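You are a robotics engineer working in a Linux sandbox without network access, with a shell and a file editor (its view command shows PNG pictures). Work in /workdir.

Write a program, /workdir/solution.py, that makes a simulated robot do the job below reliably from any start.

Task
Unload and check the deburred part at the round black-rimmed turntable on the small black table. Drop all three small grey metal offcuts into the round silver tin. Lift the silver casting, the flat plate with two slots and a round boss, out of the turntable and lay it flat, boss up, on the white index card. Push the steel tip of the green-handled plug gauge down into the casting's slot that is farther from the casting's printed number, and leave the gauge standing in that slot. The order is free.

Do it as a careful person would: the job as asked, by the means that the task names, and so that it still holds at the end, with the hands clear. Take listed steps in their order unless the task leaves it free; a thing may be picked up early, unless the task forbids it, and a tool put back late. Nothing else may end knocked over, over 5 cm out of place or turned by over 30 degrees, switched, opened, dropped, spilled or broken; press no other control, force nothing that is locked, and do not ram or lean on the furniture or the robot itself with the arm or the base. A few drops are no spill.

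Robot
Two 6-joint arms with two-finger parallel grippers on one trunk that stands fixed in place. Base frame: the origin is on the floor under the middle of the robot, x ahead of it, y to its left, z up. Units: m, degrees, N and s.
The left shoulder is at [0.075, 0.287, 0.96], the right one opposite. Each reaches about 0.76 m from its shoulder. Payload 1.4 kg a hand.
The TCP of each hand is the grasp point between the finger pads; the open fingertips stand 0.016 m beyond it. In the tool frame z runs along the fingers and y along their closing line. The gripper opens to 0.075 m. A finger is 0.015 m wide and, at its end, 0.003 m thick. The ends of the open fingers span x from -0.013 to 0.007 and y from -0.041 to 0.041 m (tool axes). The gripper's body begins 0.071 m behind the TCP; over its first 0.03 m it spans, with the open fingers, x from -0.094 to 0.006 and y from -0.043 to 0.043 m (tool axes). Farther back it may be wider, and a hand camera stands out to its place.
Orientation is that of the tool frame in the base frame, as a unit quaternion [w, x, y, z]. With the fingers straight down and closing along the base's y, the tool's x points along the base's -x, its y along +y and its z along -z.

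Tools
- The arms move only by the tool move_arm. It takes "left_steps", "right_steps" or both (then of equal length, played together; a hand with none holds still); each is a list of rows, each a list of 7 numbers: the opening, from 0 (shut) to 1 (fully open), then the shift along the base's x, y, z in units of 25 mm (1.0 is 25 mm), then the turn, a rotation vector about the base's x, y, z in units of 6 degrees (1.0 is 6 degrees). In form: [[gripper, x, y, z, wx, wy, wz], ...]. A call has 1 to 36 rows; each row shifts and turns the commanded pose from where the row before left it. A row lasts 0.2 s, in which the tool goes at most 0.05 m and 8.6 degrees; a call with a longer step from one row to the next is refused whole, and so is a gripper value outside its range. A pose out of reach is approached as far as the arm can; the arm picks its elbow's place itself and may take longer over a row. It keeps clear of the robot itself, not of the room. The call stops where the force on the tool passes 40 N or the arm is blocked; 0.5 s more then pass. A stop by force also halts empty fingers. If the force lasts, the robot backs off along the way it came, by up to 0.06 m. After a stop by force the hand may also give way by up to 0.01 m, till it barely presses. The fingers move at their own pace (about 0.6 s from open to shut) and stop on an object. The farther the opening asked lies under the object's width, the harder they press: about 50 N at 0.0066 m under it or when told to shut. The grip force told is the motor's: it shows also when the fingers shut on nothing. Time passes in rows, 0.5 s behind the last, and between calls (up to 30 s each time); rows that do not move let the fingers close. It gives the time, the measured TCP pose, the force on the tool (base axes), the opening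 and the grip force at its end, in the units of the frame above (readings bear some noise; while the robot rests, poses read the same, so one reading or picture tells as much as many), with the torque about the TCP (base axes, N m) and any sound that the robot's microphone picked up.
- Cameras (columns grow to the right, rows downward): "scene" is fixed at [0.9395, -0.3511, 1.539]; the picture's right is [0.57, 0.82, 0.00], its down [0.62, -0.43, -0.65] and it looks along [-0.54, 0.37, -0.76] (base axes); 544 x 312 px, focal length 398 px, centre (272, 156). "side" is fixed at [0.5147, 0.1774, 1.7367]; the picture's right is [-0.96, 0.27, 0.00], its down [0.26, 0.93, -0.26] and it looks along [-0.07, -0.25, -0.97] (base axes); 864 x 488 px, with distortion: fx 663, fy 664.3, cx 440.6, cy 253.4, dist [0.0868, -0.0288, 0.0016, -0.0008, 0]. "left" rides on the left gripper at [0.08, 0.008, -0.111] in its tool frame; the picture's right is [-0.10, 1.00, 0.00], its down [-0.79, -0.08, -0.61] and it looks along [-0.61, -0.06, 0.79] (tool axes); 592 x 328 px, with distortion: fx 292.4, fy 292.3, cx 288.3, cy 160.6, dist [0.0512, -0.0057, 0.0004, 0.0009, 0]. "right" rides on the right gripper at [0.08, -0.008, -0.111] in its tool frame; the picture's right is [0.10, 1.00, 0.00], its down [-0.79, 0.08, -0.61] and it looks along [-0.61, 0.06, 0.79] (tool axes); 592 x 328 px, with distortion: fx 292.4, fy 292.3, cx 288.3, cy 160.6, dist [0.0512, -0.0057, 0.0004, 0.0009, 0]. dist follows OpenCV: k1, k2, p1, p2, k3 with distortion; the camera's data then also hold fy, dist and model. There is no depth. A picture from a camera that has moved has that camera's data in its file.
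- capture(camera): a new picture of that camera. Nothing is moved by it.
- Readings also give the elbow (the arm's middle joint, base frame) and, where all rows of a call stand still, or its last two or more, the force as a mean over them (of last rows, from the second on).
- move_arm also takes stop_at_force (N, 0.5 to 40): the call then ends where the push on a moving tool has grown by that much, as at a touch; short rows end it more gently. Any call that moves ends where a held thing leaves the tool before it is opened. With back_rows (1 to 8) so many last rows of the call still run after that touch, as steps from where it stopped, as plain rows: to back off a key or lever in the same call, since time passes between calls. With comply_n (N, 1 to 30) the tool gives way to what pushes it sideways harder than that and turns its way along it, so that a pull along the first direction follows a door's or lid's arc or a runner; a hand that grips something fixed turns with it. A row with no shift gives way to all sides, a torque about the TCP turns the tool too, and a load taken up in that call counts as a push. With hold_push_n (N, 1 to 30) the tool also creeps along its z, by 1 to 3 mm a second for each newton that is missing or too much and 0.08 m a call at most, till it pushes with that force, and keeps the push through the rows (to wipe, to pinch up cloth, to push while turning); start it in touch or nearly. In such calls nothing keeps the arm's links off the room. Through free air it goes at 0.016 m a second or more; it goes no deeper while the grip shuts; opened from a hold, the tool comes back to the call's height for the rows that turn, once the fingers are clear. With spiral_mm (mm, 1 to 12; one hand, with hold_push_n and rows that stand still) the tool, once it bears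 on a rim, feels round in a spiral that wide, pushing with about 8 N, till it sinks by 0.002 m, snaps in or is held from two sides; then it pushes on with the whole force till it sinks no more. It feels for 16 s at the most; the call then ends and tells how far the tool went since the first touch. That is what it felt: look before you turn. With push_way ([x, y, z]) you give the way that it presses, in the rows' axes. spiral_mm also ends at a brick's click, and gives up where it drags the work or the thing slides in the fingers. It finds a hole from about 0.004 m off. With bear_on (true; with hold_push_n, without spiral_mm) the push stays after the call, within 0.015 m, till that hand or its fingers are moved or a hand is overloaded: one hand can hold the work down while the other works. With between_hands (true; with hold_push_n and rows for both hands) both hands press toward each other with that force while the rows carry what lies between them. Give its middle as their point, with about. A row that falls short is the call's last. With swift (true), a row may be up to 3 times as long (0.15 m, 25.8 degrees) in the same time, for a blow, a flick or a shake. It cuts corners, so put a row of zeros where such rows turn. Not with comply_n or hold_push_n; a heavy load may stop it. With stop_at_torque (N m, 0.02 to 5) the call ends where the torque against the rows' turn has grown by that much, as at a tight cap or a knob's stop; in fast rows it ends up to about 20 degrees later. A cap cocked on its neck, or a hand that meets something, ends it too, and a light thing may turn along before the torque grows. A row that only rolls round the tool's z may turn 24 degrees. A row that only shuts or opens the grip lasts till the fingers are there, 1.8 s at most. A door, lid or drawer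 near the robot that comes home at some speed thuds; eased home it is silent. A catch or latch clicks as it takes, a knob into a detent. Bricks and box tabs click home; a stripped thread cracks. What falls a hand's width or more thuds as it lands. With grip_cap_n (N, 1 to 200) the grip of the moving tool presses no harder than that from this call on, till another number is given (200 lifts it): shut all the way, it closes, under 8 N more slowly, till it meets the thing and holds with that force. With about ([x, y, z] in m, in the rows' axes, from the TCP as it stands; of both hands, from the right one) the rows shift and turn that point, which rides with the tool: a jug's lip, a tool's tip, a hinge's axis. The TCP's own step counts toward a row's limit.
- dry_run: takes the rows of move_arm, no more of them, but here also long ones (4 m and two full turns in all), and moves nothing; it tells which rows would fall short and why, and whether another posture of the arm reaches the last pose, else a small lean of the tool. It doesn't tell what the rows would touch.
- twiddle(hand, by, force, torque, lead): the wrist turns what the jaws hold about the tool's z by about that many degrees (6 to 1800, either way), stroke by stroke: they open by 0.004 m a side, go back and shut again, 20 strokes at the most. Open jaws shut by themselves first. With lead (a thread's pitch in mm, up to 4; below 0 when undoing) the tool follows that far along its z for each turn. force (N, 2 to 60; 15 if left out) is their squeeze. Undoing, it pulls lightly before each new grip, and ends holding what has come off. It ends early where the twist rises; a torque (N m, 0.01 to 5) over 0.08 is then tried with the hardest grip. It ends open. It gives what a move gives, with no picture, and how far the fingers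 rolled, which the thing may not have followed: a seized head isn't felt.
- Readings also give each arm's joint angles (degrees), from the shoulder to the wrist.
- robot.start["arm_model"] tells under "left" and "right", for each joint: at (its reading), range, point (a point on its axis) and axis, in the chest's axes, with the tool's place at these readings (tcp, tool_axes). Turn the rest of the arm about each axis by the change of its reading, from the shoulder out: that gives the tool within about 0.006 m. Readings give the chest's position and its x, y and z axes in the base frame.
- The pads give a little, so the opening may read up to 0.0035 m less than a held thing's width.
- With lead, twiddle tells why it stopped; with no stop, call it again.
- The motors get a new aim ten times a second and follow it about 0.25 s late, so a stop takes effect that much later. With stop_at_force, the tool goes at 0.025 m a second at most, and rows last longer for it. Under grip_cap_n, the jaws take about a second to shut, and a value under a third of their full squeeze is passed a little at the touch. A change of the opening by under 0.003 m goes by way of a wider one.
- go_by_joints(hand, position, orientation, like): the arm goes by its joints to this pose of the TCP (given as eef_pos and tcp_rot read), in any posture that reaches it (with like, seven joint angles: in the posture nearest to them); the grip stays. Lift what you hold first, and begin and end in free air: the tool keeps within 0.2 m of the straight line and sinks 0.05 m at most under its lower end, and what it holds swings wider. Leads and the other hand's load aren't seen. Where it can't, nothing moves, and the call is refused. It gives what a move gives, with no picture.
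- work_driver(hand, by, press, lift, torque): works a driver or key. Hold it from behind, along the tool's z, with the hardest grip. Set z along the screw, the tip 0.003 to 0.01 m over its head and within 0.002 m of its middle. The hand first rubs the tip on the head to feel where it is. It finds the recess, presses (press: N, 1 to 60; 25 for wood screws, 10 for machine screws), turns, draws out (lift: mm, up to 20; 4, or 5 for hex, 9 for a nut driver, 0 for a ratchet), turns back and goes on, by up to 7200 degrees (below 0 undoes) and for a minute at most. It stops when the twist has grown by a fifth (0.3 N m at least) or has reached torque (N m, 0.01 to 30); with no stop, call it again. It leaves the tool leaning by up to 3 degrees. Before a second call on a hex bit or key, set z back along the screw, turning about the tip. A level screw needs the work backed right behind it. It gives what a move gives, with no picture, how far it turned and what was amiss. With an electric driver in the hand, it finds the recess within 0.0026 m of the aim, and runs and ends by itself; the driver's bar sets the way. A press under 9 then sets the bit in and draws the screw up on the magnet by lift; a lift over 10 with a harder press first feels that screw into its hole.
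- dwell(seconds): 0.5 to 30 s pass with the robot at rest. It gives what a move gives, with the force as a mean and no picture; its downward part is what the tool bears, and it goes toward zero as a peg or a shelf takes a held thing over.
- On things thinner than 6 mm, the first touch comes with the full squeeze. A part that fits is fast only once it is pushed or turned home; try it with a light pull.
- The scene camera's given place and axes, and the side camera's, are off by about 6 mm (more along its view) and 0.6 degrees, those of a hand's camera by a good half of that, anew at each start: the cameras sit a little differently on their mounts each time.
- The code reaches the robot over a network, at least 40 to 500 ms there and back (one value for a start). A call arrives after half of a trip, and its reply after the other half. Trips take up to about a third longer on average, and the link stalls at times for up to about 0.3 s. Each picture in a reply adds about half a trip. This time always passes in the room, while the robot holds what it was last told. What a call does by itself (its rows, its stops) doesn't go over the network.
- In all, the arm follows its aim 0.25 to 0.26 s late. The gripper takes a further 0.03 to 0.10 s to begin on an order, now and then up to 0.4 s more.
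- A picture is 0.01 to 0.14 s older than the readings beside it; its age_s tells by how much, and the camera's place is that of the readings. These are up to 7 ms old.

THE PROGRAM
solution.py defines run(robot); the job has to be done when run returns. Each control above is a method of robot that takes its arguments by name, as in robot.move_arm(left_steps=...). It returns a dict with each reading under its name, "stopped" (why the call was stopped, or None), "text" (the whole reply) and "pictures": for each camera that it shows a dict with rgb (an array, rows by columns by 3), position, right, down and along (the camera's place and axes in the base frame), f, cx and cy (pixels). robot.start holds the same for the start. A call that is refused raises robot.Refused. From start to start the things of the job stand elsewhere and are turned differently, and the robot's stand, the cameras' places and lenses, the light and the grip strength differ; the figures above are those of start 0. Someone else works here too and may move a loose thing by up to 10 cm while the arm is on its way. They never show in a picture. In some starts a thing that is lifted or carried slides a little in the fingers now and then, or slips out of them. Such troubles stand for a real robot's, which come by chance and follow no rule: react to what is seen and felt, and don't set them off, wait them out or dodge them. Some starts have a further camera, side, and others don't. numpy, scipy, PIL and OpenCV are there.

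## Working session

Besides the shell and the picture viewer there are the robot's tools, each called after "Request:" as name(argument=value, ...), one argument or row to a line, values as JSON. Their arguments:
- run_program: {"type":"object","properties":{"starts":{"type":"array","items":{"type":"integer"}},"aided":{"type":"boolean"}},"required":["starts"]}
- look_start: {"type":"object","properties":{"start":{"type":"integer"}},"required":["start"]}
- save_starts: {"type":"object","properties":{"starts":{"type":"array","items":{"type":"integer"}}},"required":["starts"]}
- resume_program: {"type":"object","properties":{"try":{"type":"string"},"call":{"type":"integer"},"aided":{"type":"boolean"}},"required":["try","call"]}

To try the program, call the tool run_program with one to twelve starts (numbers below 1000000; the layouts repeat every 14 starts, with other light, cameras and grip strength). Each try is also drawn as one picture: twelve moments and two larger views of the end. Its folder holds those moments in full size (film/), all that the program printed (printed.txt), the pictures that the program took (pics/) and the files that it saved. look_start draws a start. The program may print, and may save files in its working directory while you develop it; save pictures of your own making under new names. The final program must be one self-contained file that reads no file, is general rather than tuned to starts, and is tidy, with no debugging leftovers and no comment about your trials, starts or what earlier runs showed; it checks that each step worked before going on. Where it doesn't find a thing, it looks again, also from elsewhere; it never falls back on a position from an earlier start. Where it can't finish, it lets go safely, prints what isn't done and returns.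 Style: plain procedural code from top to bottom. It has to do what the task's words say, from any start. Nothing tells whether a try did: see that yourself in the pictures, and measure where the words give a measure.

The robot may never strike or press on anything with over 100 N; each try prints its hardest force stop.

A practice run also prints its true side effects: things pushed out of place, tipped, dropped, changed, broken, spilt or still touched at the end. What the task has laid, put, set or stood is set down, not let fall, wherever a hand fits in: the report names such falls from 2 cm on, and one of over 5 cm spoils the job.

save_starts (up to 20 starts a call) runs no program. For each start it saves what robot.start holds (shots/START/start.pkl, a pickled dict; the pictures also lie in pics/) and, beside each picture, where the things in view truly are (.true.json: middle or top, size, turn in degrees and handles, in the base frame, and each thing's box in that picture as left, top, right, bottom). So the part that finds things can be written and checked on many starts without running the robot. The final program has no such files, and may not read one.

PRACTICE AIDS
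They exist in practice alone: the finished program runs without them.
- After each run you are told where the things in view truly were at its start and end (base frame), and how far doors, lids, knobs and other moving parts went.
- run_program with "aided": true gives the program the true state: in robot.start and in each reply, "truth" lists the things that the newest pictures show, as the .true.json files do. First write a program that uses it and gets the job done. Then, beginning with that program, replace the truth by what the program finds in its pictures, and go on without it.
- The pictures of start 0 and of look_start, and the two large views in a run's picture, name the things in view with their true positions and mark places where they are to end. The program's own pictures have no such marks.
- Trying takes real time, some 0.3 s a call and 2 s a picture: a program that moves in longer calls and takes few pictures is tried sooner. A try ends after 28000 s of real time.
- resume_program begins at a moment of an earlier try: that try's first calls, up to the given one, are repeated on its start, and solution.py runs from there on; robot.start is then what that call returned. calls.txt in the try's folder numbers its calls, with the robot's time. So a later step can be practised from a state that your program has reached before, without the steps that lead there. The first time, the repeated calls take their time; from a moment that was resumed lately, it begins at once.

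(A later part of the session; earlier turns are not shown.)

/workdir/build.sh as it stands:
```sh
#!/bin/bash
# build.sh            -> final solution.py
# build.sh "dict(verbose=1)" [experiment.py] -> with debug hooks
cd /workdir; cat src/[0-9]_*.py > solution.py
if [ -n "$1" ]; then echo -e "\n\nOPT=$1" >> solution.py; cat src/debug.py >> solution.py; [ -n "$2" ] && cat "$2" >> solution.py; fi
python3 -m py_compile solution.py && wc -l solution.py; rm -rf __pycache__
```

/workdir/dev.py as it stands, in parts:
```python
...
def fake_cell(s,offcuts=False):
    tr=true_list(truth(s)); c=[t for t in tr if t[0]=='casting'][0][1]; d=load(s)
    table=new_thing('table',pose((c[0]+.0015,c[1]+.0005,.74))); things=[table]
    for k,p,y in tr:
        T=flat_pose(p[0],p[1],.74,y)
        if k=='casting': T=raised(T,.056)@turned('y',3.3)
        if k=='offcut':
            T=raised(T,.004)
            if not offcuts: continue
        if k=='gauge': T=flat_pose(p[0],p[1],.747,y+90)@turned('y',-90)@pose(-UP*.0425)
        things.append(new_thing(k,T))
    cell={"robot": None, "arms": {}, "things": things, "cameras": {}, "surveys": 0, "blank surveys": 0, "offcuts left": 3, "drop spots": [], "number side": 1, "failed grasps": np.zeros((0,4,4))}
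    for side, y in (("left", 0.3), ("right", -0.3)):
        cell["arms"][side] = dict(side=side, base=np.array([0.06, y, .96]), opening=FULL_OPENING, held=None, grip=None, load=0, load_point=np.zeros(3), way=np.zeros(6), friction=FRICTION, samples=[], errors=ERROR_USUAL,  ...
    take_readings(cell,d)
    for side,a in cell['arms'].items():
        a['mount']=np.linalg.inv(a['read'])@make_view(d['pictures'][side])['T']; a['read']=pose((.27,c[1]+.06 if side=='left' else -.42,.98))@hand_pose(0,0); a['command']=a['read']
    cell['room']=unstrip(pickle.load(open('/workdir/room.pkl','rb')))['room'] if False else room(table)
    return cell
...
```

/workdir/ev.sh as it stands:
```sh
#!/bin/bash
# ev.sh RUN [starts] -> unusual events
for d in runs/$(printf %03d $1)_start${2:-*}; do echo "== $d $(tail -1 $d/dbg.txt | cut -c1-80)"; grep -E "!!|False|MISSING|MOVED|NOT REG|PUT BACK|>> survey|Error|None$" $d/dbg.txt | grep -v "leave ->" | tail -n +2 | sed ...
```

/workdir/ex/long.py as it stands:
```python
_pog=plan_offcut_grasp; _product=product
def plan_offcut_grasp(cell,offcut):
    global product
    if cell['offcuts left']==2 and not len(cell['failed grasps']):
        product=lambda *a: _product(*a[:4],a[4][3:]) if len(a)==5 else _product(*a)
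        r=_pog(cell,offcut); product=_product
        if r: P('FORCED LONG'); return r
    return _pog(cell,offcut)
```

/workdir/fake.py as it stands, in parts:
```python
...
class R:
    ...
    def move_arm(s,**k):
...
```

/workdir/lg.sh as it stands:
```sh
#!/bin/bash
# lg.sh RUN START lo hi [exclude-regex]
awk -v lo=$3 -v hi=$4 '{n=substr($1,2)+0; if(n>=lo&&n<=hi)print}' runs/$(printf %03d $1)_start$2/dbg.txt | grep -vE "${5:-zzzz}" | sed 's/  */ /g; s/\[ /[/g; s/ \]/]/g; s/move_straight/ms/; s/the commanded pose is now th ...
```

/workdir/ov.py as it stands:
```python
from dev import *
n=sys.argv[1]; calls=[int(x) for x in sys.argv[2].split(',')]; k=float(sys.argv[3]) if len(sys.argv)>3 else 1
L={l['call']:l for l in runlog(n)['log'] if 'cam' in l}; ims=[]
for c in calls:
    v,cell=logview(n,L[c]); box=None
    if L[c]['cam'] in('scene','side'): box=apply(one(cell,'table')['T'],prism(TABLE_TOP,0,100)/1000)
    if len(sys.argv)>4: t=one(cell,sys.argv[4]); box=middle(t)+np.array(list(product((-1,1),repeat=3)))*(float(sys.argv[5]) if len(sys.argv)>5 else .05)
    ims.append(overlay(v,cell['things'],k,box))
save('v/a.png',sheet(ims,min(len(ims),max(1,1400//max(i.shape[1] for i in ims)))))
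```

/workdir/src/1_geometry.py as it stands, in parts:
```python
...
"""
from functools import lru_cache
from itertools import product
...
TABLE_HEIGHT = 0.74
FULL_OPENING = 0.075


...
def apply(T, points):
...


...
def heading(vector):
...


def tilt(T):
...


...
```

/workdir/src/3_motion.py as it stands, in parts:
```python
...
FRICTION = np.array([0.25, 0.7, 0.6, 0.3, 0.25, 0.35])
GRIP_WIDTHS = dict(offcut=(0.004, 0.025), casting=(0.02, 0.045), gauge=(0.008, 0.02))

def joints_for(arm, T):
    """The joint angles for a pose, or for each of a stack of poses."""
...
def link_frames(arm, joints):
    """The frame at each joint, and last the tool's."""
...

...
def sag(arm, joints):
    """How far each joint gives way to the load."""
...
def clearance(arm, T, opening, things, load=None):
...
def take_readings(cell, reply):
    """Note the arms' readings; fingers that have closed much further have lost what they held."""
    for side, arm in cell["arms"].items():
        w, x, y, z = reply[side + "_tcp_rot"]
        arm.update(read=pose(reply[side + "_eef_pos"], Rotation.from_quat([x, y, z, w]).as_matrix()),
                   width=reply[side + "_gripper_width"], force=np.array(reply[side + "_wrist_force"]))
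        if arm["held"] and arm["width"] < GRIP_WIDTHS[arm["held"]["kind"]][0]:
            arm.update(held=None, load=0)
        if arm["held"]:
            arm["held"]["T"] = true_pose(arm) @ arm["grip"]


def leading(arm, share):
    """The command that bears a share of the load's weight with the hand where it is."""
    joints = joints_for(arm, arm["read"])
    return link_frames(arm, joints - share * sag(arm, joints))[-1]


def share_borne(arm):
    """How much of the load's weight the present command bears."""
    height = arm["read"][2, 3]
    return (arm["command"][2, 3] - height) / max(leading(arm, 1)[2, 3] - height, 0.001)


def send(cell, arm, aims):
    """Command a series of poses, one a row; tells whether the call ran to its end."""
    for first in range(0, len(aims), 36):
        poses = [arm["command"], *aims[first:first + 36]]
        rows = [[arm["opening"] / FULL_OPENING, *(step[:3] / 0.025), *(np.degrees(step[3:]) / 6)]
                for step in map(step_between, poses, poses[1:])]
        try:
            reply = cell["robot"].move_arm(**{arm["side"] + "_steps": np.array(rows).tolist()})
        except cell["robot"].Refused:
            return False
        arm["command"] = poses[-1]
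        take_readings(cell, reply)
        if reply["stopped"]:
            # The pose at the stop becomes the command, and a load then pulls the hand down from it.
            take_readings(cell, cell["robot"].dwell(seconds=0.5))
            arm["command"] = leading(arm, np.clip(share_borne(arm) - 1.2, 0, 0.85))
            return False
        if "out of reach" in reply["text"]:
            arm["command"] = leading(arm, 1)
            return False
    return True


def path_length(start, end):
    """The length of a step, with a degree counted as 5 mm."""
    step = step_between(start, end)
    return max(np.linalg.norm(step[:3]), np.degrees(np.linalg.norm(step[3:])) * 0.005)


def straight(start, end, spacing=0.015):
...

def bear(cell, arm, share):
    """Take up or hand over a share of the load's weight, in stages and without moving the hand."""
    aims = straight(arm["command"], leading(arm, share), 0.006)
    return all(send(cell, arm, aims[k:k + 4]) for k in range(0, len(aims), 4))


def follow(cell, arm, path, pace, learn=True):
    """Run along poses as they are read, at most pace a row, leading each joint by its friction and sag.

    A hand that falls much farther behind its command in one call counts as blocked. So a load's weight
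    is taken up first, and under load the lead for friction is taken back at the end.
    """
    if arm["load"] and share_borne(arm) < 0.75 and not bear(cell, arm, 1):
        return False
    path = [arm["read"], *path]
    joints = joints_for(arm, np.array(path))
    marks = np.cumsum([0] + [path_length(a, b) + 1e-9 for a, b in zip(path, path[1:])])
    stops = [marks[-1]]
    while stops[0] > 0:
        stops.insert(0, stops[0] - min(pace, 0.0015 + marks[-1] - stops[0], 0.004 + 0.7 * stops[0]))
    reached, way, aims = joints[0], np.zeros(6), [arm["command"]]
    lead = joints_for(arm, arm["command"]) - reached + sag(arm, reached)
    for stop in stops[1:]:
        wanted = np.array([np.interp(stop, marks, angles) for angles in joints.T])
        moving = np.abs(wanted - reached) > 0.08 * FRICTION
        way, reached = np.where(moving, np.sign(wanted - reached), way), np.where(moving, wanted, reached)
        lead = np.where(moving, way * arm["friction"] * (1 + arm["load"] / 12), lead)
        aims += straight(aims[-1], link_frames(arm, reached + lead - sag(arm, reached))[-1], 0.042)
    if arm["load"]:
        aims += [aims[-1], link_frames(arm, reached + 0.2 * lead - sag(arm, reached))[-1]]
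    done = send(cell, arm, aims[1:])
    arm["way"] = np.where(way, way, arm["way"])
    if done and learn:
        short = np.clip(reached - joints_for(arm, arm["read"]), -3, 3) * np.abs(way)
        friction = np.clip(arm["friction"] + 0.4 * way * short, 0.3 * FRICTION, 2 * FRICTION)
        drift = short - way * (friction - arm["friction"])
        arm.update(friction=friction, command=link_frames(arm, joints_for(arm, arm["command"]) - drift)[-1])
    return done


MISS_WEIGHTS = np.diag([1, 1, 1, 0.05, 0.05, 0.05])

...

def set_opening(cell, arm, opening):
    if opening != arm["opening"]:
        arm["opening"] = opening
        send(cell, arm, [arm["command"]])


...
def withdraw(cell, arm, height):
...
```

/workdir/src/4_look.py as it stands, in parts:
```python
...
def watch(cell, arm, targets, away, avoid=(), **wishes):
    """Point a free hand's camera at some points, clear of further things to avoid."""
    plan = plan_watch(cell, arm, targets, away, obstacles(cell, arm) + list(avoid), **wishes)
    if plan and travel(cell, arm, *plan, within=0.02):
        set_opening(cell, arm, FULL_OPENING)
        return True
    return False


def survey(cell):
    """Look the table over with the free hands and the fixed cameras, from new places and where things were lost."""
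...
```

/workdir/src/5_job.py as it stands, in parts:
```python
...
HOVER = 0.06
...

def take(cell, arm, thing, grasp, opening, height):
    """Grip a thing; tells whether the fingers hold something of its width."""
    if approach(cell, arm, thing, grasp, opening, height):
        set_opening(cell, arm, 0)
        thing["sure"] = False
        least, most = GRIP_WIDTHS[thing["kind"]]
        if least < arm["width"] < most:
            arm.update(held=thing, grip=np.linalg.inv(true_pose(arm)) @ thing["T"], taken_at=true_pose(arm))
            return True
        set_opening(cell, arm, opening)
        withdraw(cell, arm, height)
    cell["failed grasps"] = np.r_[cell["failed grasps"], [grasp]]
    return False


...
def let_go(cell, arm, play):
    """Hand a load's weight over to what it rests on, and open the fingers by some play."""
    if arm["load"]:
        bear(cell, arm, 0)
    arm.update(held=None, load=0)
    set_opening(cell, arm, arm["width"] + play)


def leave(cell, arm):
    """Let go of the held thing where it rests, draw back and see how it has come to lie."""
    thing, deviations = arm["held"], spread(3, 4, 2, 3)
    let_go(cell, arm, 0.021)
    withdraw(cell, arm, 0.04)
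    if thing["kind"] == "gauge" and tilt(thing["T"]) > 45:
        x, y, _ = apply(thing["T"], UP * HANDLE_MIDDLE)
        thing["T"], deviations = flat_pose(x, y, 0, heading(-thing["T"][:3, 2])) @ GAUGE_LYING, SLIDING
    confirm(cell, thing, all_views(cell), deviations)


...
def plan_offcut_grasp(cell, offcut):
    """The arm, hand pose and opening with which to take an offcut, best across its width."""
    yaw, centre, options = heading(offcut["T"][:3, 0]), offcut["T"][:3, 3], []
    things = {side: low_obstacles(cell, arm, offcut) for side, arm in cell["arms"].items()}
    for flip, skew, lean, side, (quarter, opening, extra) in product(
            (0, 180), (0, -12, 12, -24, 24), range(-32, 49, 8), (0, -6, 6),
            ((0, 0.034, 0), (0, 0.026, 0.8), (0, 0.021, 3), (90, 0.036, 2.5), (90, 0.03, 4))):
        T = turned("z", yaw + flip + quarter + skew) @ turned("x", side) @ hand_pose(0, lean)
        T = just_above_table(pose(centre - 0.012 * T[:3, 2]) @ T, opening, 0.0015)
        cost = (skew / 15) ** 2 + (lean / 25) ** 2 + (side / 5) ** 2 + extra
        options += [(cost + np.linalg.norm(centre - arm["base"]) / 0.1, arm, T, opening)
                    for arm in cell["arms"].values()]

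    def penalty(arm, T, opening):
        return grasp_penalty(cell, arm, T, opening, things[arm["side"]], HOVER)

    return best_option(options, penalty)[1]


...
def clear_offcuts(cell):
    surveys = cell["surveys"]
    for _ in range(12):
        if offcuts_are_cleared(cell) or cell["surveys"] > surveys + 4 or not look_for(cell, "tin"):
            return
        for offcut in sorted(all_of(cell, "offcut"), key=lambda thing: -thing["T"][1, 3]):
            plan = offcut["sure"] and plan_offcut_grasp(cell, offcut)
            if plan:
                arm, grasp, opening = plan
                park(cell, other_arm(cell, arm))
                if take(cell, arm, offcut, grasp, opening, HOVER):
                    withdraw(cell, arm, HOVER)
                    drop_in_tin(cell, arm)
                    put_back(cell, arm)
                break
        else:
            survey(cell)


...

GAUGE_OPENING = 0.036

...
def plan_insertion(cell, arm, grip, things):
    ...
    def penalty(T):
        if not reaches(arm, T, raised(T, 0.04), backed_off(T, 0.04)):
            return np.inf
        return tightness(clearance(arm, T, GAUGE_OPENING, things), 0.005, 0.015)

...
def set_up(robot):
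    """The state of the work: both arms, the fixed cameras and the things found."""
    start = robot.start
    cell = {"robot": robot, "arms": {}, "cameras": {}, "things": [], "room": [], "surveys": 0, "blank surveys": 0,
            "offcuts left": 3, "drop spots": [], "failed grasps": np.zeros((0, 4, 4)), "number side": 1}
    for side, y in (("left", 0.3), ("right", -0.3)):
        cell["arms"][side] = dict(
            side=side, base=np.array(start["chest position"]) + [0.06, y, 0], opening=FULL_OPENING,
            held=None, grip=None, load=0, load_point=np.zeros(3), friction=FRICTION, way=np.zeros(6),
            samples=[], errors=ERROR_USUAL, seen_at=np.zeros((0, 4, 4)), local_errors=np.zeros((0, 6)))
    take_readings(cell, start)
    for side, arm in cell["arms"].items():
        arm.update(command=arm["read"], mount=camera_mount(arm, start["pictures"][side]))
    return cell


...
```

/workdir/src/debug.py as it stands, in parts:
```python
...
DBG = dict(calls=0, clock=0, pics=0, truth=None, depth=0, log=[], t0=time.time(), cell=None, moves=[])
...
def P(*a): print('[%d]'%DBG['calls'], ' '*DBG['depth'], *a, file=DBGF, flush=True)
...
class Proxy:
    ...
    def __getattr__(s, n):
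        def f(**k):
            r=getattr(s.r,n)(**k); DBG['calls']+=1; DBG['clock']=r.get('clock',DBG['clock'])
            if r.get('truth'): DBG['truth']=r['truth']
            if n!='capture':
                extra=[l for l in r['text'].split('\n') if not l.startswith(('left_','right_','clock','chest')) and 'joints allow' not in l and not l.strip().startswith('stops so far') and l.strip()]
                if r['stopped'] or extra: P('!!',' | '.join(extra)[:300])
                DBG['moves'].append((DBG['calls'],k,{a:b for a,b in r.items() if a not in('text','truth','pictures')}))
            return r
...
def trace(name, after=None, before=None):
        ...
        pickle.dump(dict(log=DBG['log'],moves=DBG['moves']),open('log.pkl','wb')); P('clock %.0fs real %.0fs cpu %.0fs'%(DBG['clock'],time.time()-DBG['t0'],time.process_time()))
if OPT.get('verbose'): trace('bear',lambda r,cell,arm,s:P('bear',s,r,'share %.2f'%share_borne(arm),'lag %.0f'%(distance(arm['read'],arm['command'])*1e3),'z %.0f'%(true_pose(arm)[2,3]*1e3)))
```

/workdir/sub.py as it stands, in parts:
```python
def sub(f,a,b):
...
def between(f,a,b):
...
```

View /workdir/v/a.png

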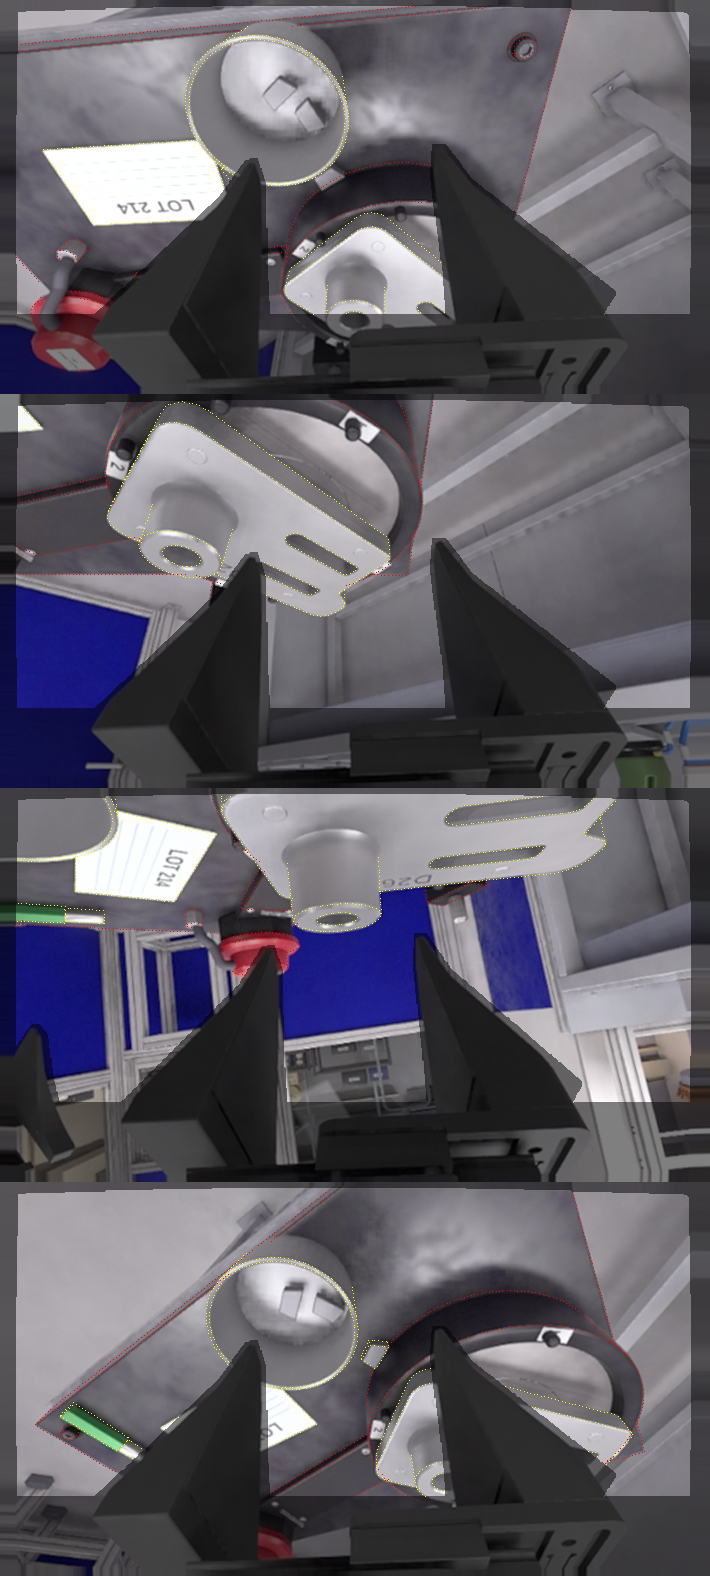

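```bash
cd /workdir && cat sub.py && cat > /tmp/e1.py <<'EOF'
from sub import *
s=open(M).read()
a=s.index('def leading(arm, share):'); b=s.index('def path_length(')
s=s[:a]+'''def leading(arm, share):
    """The command that bears a share of the load's weight with the hand where it is."""
    joints = joints_for(arm, arm["read"])
    return link_frames(arm, joints + arm["bias"] - share * sag(arm, joints))[-1]


def order(robot, arm, aims):
    """The one call that takes the command through some poses.

    A load hangs so far below its command that move_arm takes the arm for blocked, so it goes by the joints.
    """
    if arm["load"]:
        x, y, z, w = Rotation.from_matrix(aims[-1][:3, :3]).as_quat().tolist()
        with suppress(robot.Refused):
            return robot.go_by_joints(hand=arm["side"], position=aims[-1][:3, 3].tolist(), orientation=[w, x, y, z],
                                      like=arm["posture"])
    rows = [[arm["opening"] / FULL_OPENING, *(step[:3] / 0.025), *(np.degrees(step[3:]) / 6)]
            for step in map(step_between, [arm["command"], *aims], aims)]
    return robot.move_arm(**{arm["side"] + "_steps": np.array(rows).tolist()}, grip_cap_n=arm["squeeze"])


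def send(cell, arm, aims):
    """Command a series of poses; tells whether they were run through with nothing lost on the way."""
    held, size = arm["held"], 2 if arm["load"] else 36
    for part in (aims[first:first + size] for first in range(0, len(aims), size)):
        try:
            reply = order(cell["robot"], arm, part)
        except cell["robot"].Refused:
            return False
        arm["command"] = part[-1]
        take_readings(cell, reply)
        if reply["stopped"] or "out of reach" in reply["text"]:
            # The command has been set back to where the hand is.
            arm["bias"] = np.zeros(6)
            arm["command"] = leading(arm, 1)
            return False
        if arm["held"] is not held:
            return False
    return True


'''+s[b:]
a=s.index('def bear(cell, arm, share):'); b=s.index('MISS_WEIGHTS =')
s=s[:a]+'''def follow(cell, arm, path, pace, learn=True):
    """Run along poses as they are read, at most pace a row, leading each joint by its friction, bias and sag."""
    path, pace = [arm["read"], *path], min(pace, 0.012) if arm["load"] else pace
    joints = joints_for(arm, np.array(path))
    marks = np.cumsum([0] + [path_length(a, b) + 1e-9 for a, b in zip(path, path[1:])])
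    stops = [marks[-1]]
    while stops[0] > 0:
        stops.insert(0, stops[0] - min(pace, 0.0015 + marks[-1] - stops[0], 0.004 + 0.7 * stops[0]))
    reached, way, aims = joints[0], np.zeros(6), [arm["command"]]
    lead = joints_for(arm, arm["command"]) - reached + sag(arm, reached)
    for stop in stops[1:]:
        wanted = np.array([np.interp(stop, marks, angles) for angles in joints.T])
        moving = np.abs(wanted - reached) > 0.08 * FRICTION
        way, reached = np.where(moving, np.sign(wanted - reached), way), np.where(moving, wanted, reached)
        lead = np.where(moving, way * arm["friction"] * (1 + arm["load"] / 12) + arm["bias"], lead)
        aims += straight(aims[-1], link_frames(arm, reached + lead - sag(arm, reached))[-1], 0.04)
    done = send(cell, arm, aims[1:])
    arm["way"] = np.where(way, way, arm["way"])
    if done and learn:
        short = np.clip(reached - joints_for(arm, arm["read"]), -3, 3) * np.abs(way)
        friction = np.clip(arm["friction"] + 0.4 * way * short, 0.3 * FRICTION, 2 * FRICTION)
        bias = np.clip(arm["bias"] + short - way * (friction - arm["friction"]), -MOST_BIAS, MOST_BIAS)
        arm.update(friction=friction, bias=bias)
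    return done


'''+s[b:]
open(M,'w').write(s)
sub(M,'''GRIP_WIDTHS =''','''MOST_BIAS = np.array([0.6, 1.2, 1.4, 2.8, 1.2, 1])
GRIP_WIDTHS =''')
sub(M,'''                   width=reply[side + "_gripper_width"], force=np.array(reply[side + "_wrist_force"]))''','''                   width=reply[side + "_gripper_width"], posture=list(reply[side + "_joint angles"]))''')
sub(M,'''            return False
    return np.linalg.norm(miss) < within + 0.004''','''            return False
    if np.linalg.norm(miss) > within + 0.004:
        arm.update(friction=FRICTION, bias=np.zeros(6))    # what was learnt against an obstacle is wrong
    return np.linalg.norm(miss) <= within + 0.004''')
sub(M,'''def set_opening(cell, arm, opening):
    if opening != arm["opening"]:
        arm["opening"] = opening
''','''def set_opening(cell, arm, opening, squeeze=FULL_SQUEEZE):
    if opening != arm["opening"]:
        arm.update(opening=opening, squeeze=squeeze)
''')
sub(G,'from functools import lru_cache','from contextlib import suppress\nfrom functools import lru_cache')
sub(G,'FULL_OPENING = 0.075','FULL_OPENING = 0.075\nFULL_SQUEEZE = 200')
sub(J,'''        bear(cell, arm, 0)
''','''        send(cell, arm, straight(arm["command"], leading(arm, 0)))
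''')
sub(J,'''def take(cell, arm, thing, grasp, opening, height):''','''def take(cell, arm, thing, grasp, opening, height, squeeze=FULL_SQUEEZE):''')
sub(J,'''        set_opening(cell, arm, 0)
''','''        set_opening(cell, arm, 0, squeeze)
''')
sub(J,'''    """The arm, hand pose and opening with which to take an offcut, best across its width."""
    yaw, centre, options = heading(offcut["T"][:3, 0]), offcut["T"][:3, 3], []
''','''    """The arm, hand pose, opening and squeeze with which to take an offcut, best across its width.

    Its ends are slanted, so lengthwise it is taken softly and by the corners of its long side.
    """
    yaw, options = heading(offcut["T"][:3, 0]), []
''')
sub(J,'''(90, 0.036, 2.5), (90, 0.03, 4))):
''','''(90, 0.036, 3.5), (90, 0.03, 5))):
        centre = apply(offcut["T"], (0, -0.005 if quarter else 0, 0))
''')
sub(J,'''arm, T, opening)
                    for arm in cell["arms"].values()]

    def penalty(arm, T, opening):''','''arm, T, opening, 8 if quarter else FULL_SQUEEZE)
                    for arm in cell["arms"].values()]

    def penalty(arm, T, opening, _):''')
sub(J,'''                arm, grasp, opening = plan
''','''                arm, grasp, opening, squeeze = plan
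''')
sub(J,'take(cell, arm, offcut, grasp, opening, HOVER):','take(cell, arm, offcut, grasp, opening, HOVER, squeeze):')
sub(J,'''            held=None, grip=None, load=0, load_point=np.zeros(3), friction=FRICTION, way=np.zeros(6),
''','''            squeeze=FULL_SQUEEZE, held=None, grip=None, load=0, load_point=np.zeros(3),
            friction=FRICTION, bias=np.zeros(6), way=np.zeros(6),
''')
sub(J,'GAUGE_OPENING = 0.036','GAUGE_OPENING = 0.029')
sub(J,'clearance(arm, T, GAUGE_OPENING, things), 0.005, 0.015)','clearance(arm, T, GAUGE_OPENING + 0.007, things), 0.005, 0.015)')
sub(J,'''    let_go(cell, arm, 0.021)
    withdraw(cell, arm, 0.04)
    if thing["kind"] == "gauge" and tilt(thing["T"]) > 45:
''','''    lying_gauge = thing["kind"] == "gauge" and tilt(thing["T"]) > 45
    let_go(cell, arm, 0.014 if lying_gauge else 0.021)
    withdraw(cell, arm, 0.04)
    if lying_gauge:
''')
D='/workdir/src/debug.py'
s=open(D).read(); s=s[:s.index("if OPT.get('verbose'): trace('bear'")]
s+='''_tr=take_readings
def take_readings(cell,reply):
    _tr(cell,reply)
    for side,a in cell['arms'].items(): a['force']=np.array(reply[side+'_wrist_force'])
'''
s=s.replace("            r=getattr(s.r,n)(**k); DBG['calls']+=1;","            try: r=getattr(s.r,n)(**k)\n            except s.Refused as e: P('!! REFUSED',n,str(e)[:100]); raise\n            DBG['calls']+=1;")
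open(D,'w').write(s)
sub('/workdir/dev.py','way=np.zeros(6), friction','way=np.zeros(6), bias=np.zeros(6), squeeze=200, friction')
EOF
cp -r src src_run19; python3 /tmp/e1.py 2>&1 || (cp /tmp/e1.py . && python3 e1.py; rm e1.py); grep -n '"force"\|share_borne\|bear(' src/[0-9]*.py; awk 'length>120{print FILENAME": "FNR}' src/[0-9]*.py
```

```text
def sub(f,a,b):
    s=open(f).read(); assert s.count(a)==1,(f,a,s.count(a)); open(f,'w').write(s.replace(a,b))
def between(f,a,b):
    s=open(f).read(); i=s.index(a); return s[i:s.index(b,i)]
G='src/1_geometry.py'; V='src/2_vision.py'; M='src/3_motion.py'; L='src/4_look.py'; J='src/5_job.py'
```

```bash
cd /workdir && diff -q src src_run19; grep -c "def order" src/3_motion.py; grep -h "out of reach" runs/*/dbg.txt | sed 's/^\[[0-9]*\] *//' | cut -c1-260 | sort | uniq -c | sort -rn | head -4; grep -h '!!' runs/01[5-9]*/dbg.txt | sed 's/^\[[0-9]*\] *//; s/[0-9.]\+/N/g' | cut -c1-200 | sort | uniq -c | sort -rn | head -12; (python3 t28.py 0 & python3 t28.py 1; wait) | sort -n
```

```text
Files src/1_geometry.py and src_run19/1_geometry.py differ
Files src/3_motion.py and src_run19/3_motion.py differ
Files src/5_job.py and src_run19/5_job.py differ
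Files src/debug.py and src_run19/debug.py differ
1
      7 !! None right hand out of reach, approached as far as the arm can: row 2 (row 2: the arm would meet the other arm; short by 0.009 m and 2.0 degrees)
      3 !! None right hand out of reach, approached as far as the arm can: row 1 (row 1: the arm would meet the other arm; short by 0.004 m and 1.0 degrees)
      1 !! stopped in row 4 (left hand): the arm was blocked; the commanded pose is now the measured one left hand out of reach, approached as far as the arm can: row 3 (row 3: the arm is stretched; short by 0.008 m and 0.0 degrees) | stopped in row 4 (left hand): the
      1 !! right hand out of reach, approached as far as the arm can: row 19 (row 19: the arm would meet the other arm; short by 0.009 m and 5.0 degrees)
    163 !! stopped in row N (left hand): the arm was blocked; the commanded pose is now the measured one
      5 !! stopped in row N (left hand): the held thing left the tool; the commanded pose is now the measured one
      3 !! stopped in row N (right hand): the held thing left the tool; the commanded pose is now the measured one
      1 !! right hand out of reach, approached as far as the arm can: row N (row N: the arm would meet the other arm; short by N m and N degrees)
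      1 !! heard: thud, thud
0 r34/0/l0/s0 r34/0/l0/s0 l34/0/l8/s0 r34/0/l16/s0 r34/0/l16/s0 l34/0/l-8/s0 r34/0/l16/s0 r26/0/l16/s6
1 r34/0/l8/s0 r34/-12/l-8/s0 l34/-0/l0/s0 r34/0/l24/s0 r34/12/l16/s0 l34/0/l48/s0 r34/0/l32/s0 l34/12/l32/s0
2 r34/0/l8/s0 r34/0/l0/s0 l34/0/l16/s0 r34/0/l8/s0 r34/0/l8/s0 l26/24/l-16/s0 r26/0/l0/s0 r34/0/l0/s0
3 r34/0/l0/s0 l34/0/l16/s0 l34/12/l48/s0 r34/0/l16/s0 r34/-12/l-8/s0 l34/0/l0/s0 r34/0/l0/s0 r36/90/l32/s0
4 r34/0/l0/s0 r34/0/l8/s0 l34/0/l8/s0 r26/0/l8/s0 r26/0/l0/s0 l34/-12/l40/s0 r34/-12/l16/s0 r34/0/l16/s0
5 r34/0/l0/s0 r34/0/l24/s0 l34/0/l16/s0 r34/12/l0/s0 r34/-12/l-24/s0 l34/0/l0/s0 r34/0/l0/s0 r36/90/l32/s0
6 r34/0/l8/s0 r34/0/l8/s0 l34/0/l16/s0 r34/0/l-8/s6 r34/0/l24/s0 l34/24/l48/s6 r34/0/l8/s0 r34/0/l32/s0
7 r34/0/l8/s0 r34/0/l24/s0 l26/0/l-16/s0 r34/12/l0/s0 r36/90/l24/s0 l34/-0/l0/s0 r26/12/l24/s0 r34/0/l24/s0
8 r34/0/l24/s0 r34/0/l8/s0 l34/0/l24/s0 l34/0/l40/s0 r34/0/l24/s0 l34/0/l0/s0 r34/0/l32/s0 r34/0/l16/s0
9 r34/0/l0/s0 r34/0/l0/s0 l34/0/l8/s0 r34/0/l24/s0 r34/-0/l8/s0 l34/0/l0/s0 r34/0/l0/s0 r34/0/l16/s0
10 r34/0/l8/s0 r34/0/l16/s0 l36/90/l0/s0 r34/0/l16/s0 r34/0/l8/s0 l34/0/l16/s0 r34/0/l24/s0 r34/12/l-8/s-6
11 r34/0/l0/s0 r34/12/l32/s0 l34/0/l32/s0 r34/0/l8/s0 r34/0/l16/s0 r34/0/l16/s0 r34/0/l0/s0 r34/0/l16/s0
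12 r34/0/l0/s0 r34/0/l0/s0 l34/0/l8/s0 r34/0/l0/s0 r34/0/l0/s0 l34/0/l-8/s0 r34/0/l0/s0 r26/24/l-16/s0
13 r34/0/l8/s0 r34/0/l8/s0 l34/0/l40/s0 r34/12/l8/s0 r36/102/l-16/s0 l34/0/l16/s0 r34/0/l16/s0 r36/78/l-8/s0
```

```bash
cd /workdir && cat > e1.py <<'EOF'
from sub import *
sub(M,between(M,'def order(robot','def path_length('),'''def go_by_joints(robot, arm, aim):
    x, y, z, w = Rotation.from_matrix(aim[:3, :3]).as_quat().tolist()
    return robot.go_by_joints(hand=arm["side"], position=aim[:3, 3].tolist(), orientation=[w, x, y, z],
                              like=arm["posture"])


def order(robot, arm, aims):
    """The one call that takes the command through some poses.

    A load hangs so far below its command that move_arm takes the arm for blocked, so it goes by the joints.
    """
    if arm["load"]:
        with suppress(robot.Refused):
            return go_by_joints(robot, arm, aims[-1])
    rows = [[arm["opening"] / FULL_OPENING, *(step[:3] / 0.025), *(np.degrees(step[3:]) / 6)]
            for step in map(step_between, [arm["command"], *aims], aims)]
    return robot.move_arm(**{arm["side"] + "_steps": np.array(rows).tolist()}, grip_cap_n=arm["squeeze"])


def send(cell, arm, aims):
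    """Command a series of poses; tells whether they were run through with nothing lost on the way."""
    robot, held, size = cell["robot"], arm["held"], 2 if arm["load"] else 36
    with suppress(robot.Refused):
        for part in (aims[first:first + size] for first in range(0, len(aims), size)):
            reply, arm["command"] = order(robot, arm, part), part[-1]
            take_readings(cell, reply)
            if reply["stopped"] or "out of reach" in reply["text"]:
                # The command is no longer known, so it is set anew to hold the hand where it is.
                arm["command"] = leading(arm, 1)
                take_readings(cell, go_by_joints(robot, arm, arm["command"]))
                return False
            if arm["held"] is not held:
                return False
        return True
    return False


''')
EOF
python3 e1.py; rm e1.py; ./build.sh "dict(verbose=1,noside=0)" ex/long.py
```

```text
2094 solution.py
```

Request:
run_program(
  starts=[14,20,24,25],
  aided=true,
)

```text
start 14: the program ran to its end; ended at 502 s after 288 calls; force stops 0; side effects: none; picture: runs/023_start14/film.png
truly, at the start (base frame, m): sprue offcut middle [0.509, -0.227, 0.744], turned -135.0 degrees; offcut tin middle [0.499, -0.053, 0.765], turned -135.0 degrees; sprue offcut middle [0.512, -0.181, 0.744], turned -115.0 degrees; sprue offcut middle [0.507, 0.11, 0.744], turned 6.0 degrees; finished casting middle [0.654, 0.029, 0.819], turned -135.0 degrees; index card middle [0.575, -0.169, 0.741], turned -85.0 degrees; plug gauge middle [0.523, -0.287, 0.747], turned -85.0 degrees; deburred slot top [0.659, 0.062, 0.797], turned -135.0 degrees
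truly, at the end (base frame, m): sprue offcut middle [0.48, -0.051, 0.751], turned 172.0 degrees; offcut tin middle [0.499, -0.053, 0.765], turned -135.0 degrees; sprue offcut middle [0.503, -0.051, 0.756], turned -73.0 degrees; sprue offcut middle [0.501, -0.056, 0.748], turned -72.0 degrees; finished casting middle [0.579, -0.167, 0.765], turned -80.0 degrees; index card middle [0.575, -0.168, 0.741], turned -84.0 degrees; plug gauge middle [0.555, -0.147, 0.785], turned 109.0 degrees; deburred slot top [0.555, -0.146, 0.742], turned -80.0 degrees
truly, parts that move: black turntable turns from 0 (shut) to 360 (open) degrees: -0 at the start, -0 to -0 on the way, 0 at the end
Done: the offcuts are in the tin, the casting is on the card, the gauge stands in its slot.

start 20: the program ran to its end; ended at 537 s after 322 calls; force stops 0; side effects: none; picture: runs/023_start20/film.png
truly, at the start (base frame, m): sprue offcut middle [0.544, -0.191, 0.744], turned -135.0 degrees; offcut tin middle [0.534, -0.018, 0.765], turned -135.0 degrees; sprue offcut middle [0.541, -0.147, 0.744], turned 29.0 degrees; sprue offcut middle [0.542, 0.105, 0.744], turned 92.0 degrees; finished casting middle [0.69, 0.065, 0.819], turned -135.0 degrees; index card middle [0.61, -0.134, 0.741], turned -85.0 degrees; plug gauge middle [0.559, -0.251, 0.747], turned -85.0 degrees; deburred slot top [0.694, 0.098, 0.797], turned -135.0 degrees
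truly, at the end (base frame, m): sprue offcut middle [0.557, -0.028, 0.748], turned -54.0 degrees; offcut tin middle [0.534, -0.018, 0.765], turned -135.0 degrees; sprue offcut middle [0.535, -0.017, 0.748], turned -5.0 degrees; sprue offcut middle [0.526, -0.018, 0.756], turned 168.0 degrees; finished casting middle [0.612, -0.133, 0.765], turned -80.0 degrees; index card middle [0.611, -0.133, 0.741], turned -85.0 degrees; plug gauge middle [0.589, -0.117, 0.785], turned 107.0 degrees; deburred slot top [0.588, -0.112, 0.742], turned -80.0 degrees
truly, parts that move: black turntable turns from 0 (shut) to 360 (open) degrees: -0 at the start, -0 to -0 on the way, 0 at the end
Done: the offcuts are in the tin, the casting is on the card, the gauge stands in its slot.

start 24: the program ran to its end; ended at 763 s after 379 calls; force stops 0; side effects: none; picture: runs/023_start24/film.png
truly, at the start (base frame, m): sprue offcut middle [0.491, -0.082, 0.744], turned 38.0 degrees; offcut tin middle [0.498, 0.088, 0.765], turned -135.0 degrees; sprue offcut middle [0.519, -0.011, 0.744], turned 43.0 degrees; sprue offcut middle [0.465, 0.224, 0.744], turned 157.0 degrees; finished casting middle [0.654, 0.171, 0.819], turned -135.0 degrees; index card middle [0.575, -0.027, 0.741], turned -85.0 degrees; plug gauge middle [0.523, -0.145, 0.747], turned -85.0 degrees; deburred slot top [0.659, 0.204, 0.797], turned -135.0 degrees; black turntable middle [0.656, 0.172, 0.763], turned to -0.0 degrees (shut 0.0, open 360.0)
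truly, at the end (base frame, m): sprue offcut middle [0.494, 0.113, 0.748], turned 98.0 degrees; offcut tin middle [0.497, 0.088, 0.765], turned -135.0 degrees; sprue offcut middle [0.507, 0.088, 0.748], turned -26.0 degrees; sprue offcut middle [0.477, 0.088, 0.748], turned 175.0 degrees; finished casting middle [0.578, -0.027, 0.765], turned -109.0 degrees; index card middle [0.575, -0.027, 0.741], turned -85.0 degrees; plug gauge middle [0.568, 0.005, 0.785], turned -57.0 degrees; deburred slot top [0.567, 0.003, 0.742], turned -109.0 degrees
truly, parts that move: black turntable turns from 0 (shut) to 360 (open) degrees: -0 at the start, -0 to -0 on the way, 0 at the end
Done: the offcuts are in the tin, the casting is on the card, the gauge stands in its slot.

start 25: the program ran to its end; ended at 487 s after 287 calls; force stops 0; side effects: none; picture: runs/023_start25/film.png
truly, at the start (base frame, m): sprue offcut middle [0.509, -0.227, 0.744], turned -135.0 degrees; offcut tin middle [0.499, -0.053, 0.765], turned -135.0 degrees; sprue offcut middle [0.637, -0.214, 0.744], turned -41.0 degrees; sprue offcut middle [0.523, 0.051, 0.744], turned 134.0 degrees; finished casting middle [0.654, 0.03, 0.819], turned -135.0 degrees; index card middle [0.59, -0.16, 0.741], turned -126.0 degrees; plug gauge middle [0.523, -0.286, 0.747], turned -85.0 degrees; deburred slot top [0.659, 0.062, 0.797], turned -135.0 degrees; console emergency stop button middle [0.389, 0.46, 1.13], slid to 0.0 (shut 0.0, open 0.006)
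truly, at the end (base frame, m): sprue offcut middle [0.524, -0.052, 0.748], turned -173.0 degrees; offcut tin middle [0.499, -0.053, 0.765], turned -135.0 degrees; sprue offcut middle [0.493, -0.053, 0.756], turned -51.0 degrees; sprue offcut middle [0.499, -0.053, 0.748], turned 154.0 degrees; finished casting middle [0.592, -0.159, 0.765], turned -81.0 degrees; index card middle [0.59, -0.16, 0.741], turned -126.0 degrees; plug gauge middle [0.568, -0.139, 0.785], turned 110.0 degrees; deburred slot top [0.568, -0.138, 0.742], turned -81.0 degrees; console emergency stop button middle [0.389, 0.46, 1.13], slid to 0.0 (shut 0.0, open 0.006)
truly, parts that move: console emergency stop button slides from 0 (shut) to 6 (open) mm: 0 at the start, 0 to 0 on the way, 0 at the end; black turntable turns from 0 (shut) to 360 (open) degrees: -0 at the start, -0 to -0 on the way, -0 at the end
Done: the offcuts are in the tin, the casting is on the card, the gauge stands in its slot.
```

```bash
cd /workdir; N=12 ./ev.sh 23; for s in 14 20 24 25; do grep -A14 "FORCED LONG" runs/023_start$s/dbg.txt | grep "take offcut" | head -1 | cut -c1-150; done; W=170 ./lg.sh 23 14 60 150 'view|confirm| \. ' | sed -n '/take casting/,/leave/p'
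```

```text
== runs/023_start14 [288]  clock 502s real 1212s cpu 194s
[131] travel right False n 0 to [ 537. -207. 818.] miss [-266.8 -212.7 162.4] [10.6 45. 34.5] F [ 0.9 0.3 -1.5] w 75.0
[131] travel right False n 0 to [ 537. -207. 818.] miss [-266.8 -212.7 162.4] [10.6 45. 34.5] F [ 0.9 0.3 -1.5] w 75.0
== runs/023_start20 [322]  clock 536s real 1322s cpu 229s
[17] MISSING offcut -0.04/46 err[-21.8 -23.2 -0.1] yaw 94/104.0 tilt 0.0/0
[18] approach -> False
[18] take offcut False w 33.6 err[-21.8 -23.2 -0.1] yaw 94/104.0 tilt 0.0/0 F [ 1.3 -0.7 -1.5]
[64] >> survey
== runs/023_start24 [379]  clock 762s real 1734s cpu 280s
[17] MISSING offcut 0.05/43 err[-44.4 28.7 -0.1] yaw 162/150.0 tilt 0.0/0
[18] approach -> False
[18] take offcut False w 36.1 err[-44.4 28.7 -0.1] yaw 162/150.0 tilt 0.0/0 F [ 1.2 -0.2 -2.1]
[54] >> survey
[207] !! stopped in row 8 (right hand): the held thing left the tool; the commanded pose is now the measured one
[208] travel right False n 2 to [548. -7. 855.] miss [ -31. -108.7 -16.1] [-89.3 1.8 54.2] F [-1.6 0.1 0.2] w 0.1
[208] bring_gauge -> False
[208] >> survey
[232] MISSING gauge 0.07/117 err[-9. -6.2 14.4] yaw 139/51.0 tilt 97.8/90
[232] MOVED
[232] approach -> False
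[232] take gauge False w 29.2 err[-0.6 0.1 -0.1] yaw 77/51.0 tilt 90.0/90 F [-7.8 -3.7 -0.1]
== runs/023_start25 [287]  clock 487s real 1221s cpu 194s
[42]   take offcut True w 22.1 err[-1.5 -2.1 -0.2] yaw -112/-120.0 tilt 0.0/0 F [4.3 1.4 0.3]
[37]   take offcut True w 21.9 err[-2.6  0.1 -0.1] yaw -37/-38.0 tilt 0.0/0 F [-2.2  0.3  1.6]
[75] take casting True w 39.5 err[-1.9 -2.5 0.5] yaw -136/-135.0 tilt 3.9/3 F [-3.5 1.3 2.2]
[80] ms left True n 5 to [627. -11. 861.] miss [0.7 0.3 -3.4] [-0.8 0.9 0.8] F [-0.6 -1.1 -9.7] w 39.5
[83] measure_load True sup ['0.81/494', '0.77/119', '0.60/74'] err[-0.4 -2.2 -2.3] yaw -134/-135.0 tilt 4.7/2 grip [3. -0.3 3.5] [-0.7 3.9 -0.5] w 39.5
[83] >> set_down_casting
[83] plan_casting_place 0.1s [0.261, ['[553. -212. 782.] az -31 lean 64 side 0']]
[94] travel left True n 11 to [553. -212. 857.] miss [-2.6 -1.1 -3.7] [0.4 0.2 -0.3] F [-6.4 9.1 -5.3] w 39.5
[98] measure_load True sup ['0.77/466', '0.73/113', '0.63/115', '0.91/127'] err[-2.3 -1.2 0.7] yaw -121/-121.0 tilt 3.1/3 grip [-3.3 2.4 -1.5] [0.1 -3.5 0.7] w 39.5
[98] plan_casting_place 0.2s [0.481, ['[548. -213. 779.] az -35 lean 61 side -1']]
[102] ms left True n 4 to [548. -213. 794.] miss [-0.9 -0.8 0.9] [0.3 -0.3 -0.6] F [-7.2 6.8 -2.9] w 39.5
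[106] measure_load True sup ['0.79/469', '0.72/126', '0.69/105', '0.85/109'] err[-1.7 -1.3 0.7] yaw -126/-126.0 tilt 0.9/1 grip [-0.2 -2.2 0.4] [-0. -0.6 -0.5] w 39.5
[118] ms left True n 12 to [549. -211. 784.] miss [1.1 -0.7 1.8] [0.3 0.2 0.] F [-2.1 2.1 -2.8] w 39.5
[120] ms left True n 2 to [549. -211. 777.] miss [1.1 -3.7 9.] [-0.7 -0.4 0.2] F [0.5 -1.5 -2.8] w 39.5
[120] lower -> True
[124] ms left True n 1 to [530. -200. 823.] miss [-3.4 5.4 -8.3] [0.9 2.1 0.7] F [5.7 -6.5 -0.9] w 60.7
[128] leave -> None
[142] take casting True w 39.9 err[-3. -3.2 0.3] yaw -125/-125.0 tilt 3.8/4 F [-4.4 -0.7 1.5]
[147] ms right True n 5 to [551. -218. 811.] miss [1.4 6.8 -2.9] [1.4 0. 0.7] F [-0.1 -0.7 -9.2] w 39.9
[150] measure_load True sup ['0.90/453', '0.58/105', '0.86/116'] err[-2.7 -1.4 0.9] yaw -125/-125.0 tilt 4.6/5 grip [-0.2 1.2 -0.1] [0.1 -0. 0.1] w 39.9
[150] >> set_down_casting
[150] plan_casting_place 0.1s [0.0, ['[594. -221. 776.] az 10 lean 45 side 0']]
```

```bash
cd /workdir && grep -n "view" runs/023_start14/dbg.txt | awk -F'[][]' '$2>=100 && $2<=135' | cut -c1-32 | tr '\n' ' ' | sed 's/  */ /g'; python3 ov.py 23:14 103,104,125,126 1.2
```

```text
111:[103] view left e [ 15.1 112:[104] view right e [ 8.4 118:[125] view left e [ 18.2 119:[126] view right e [ 8.4 131:[135] view right e [ 9. 
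```

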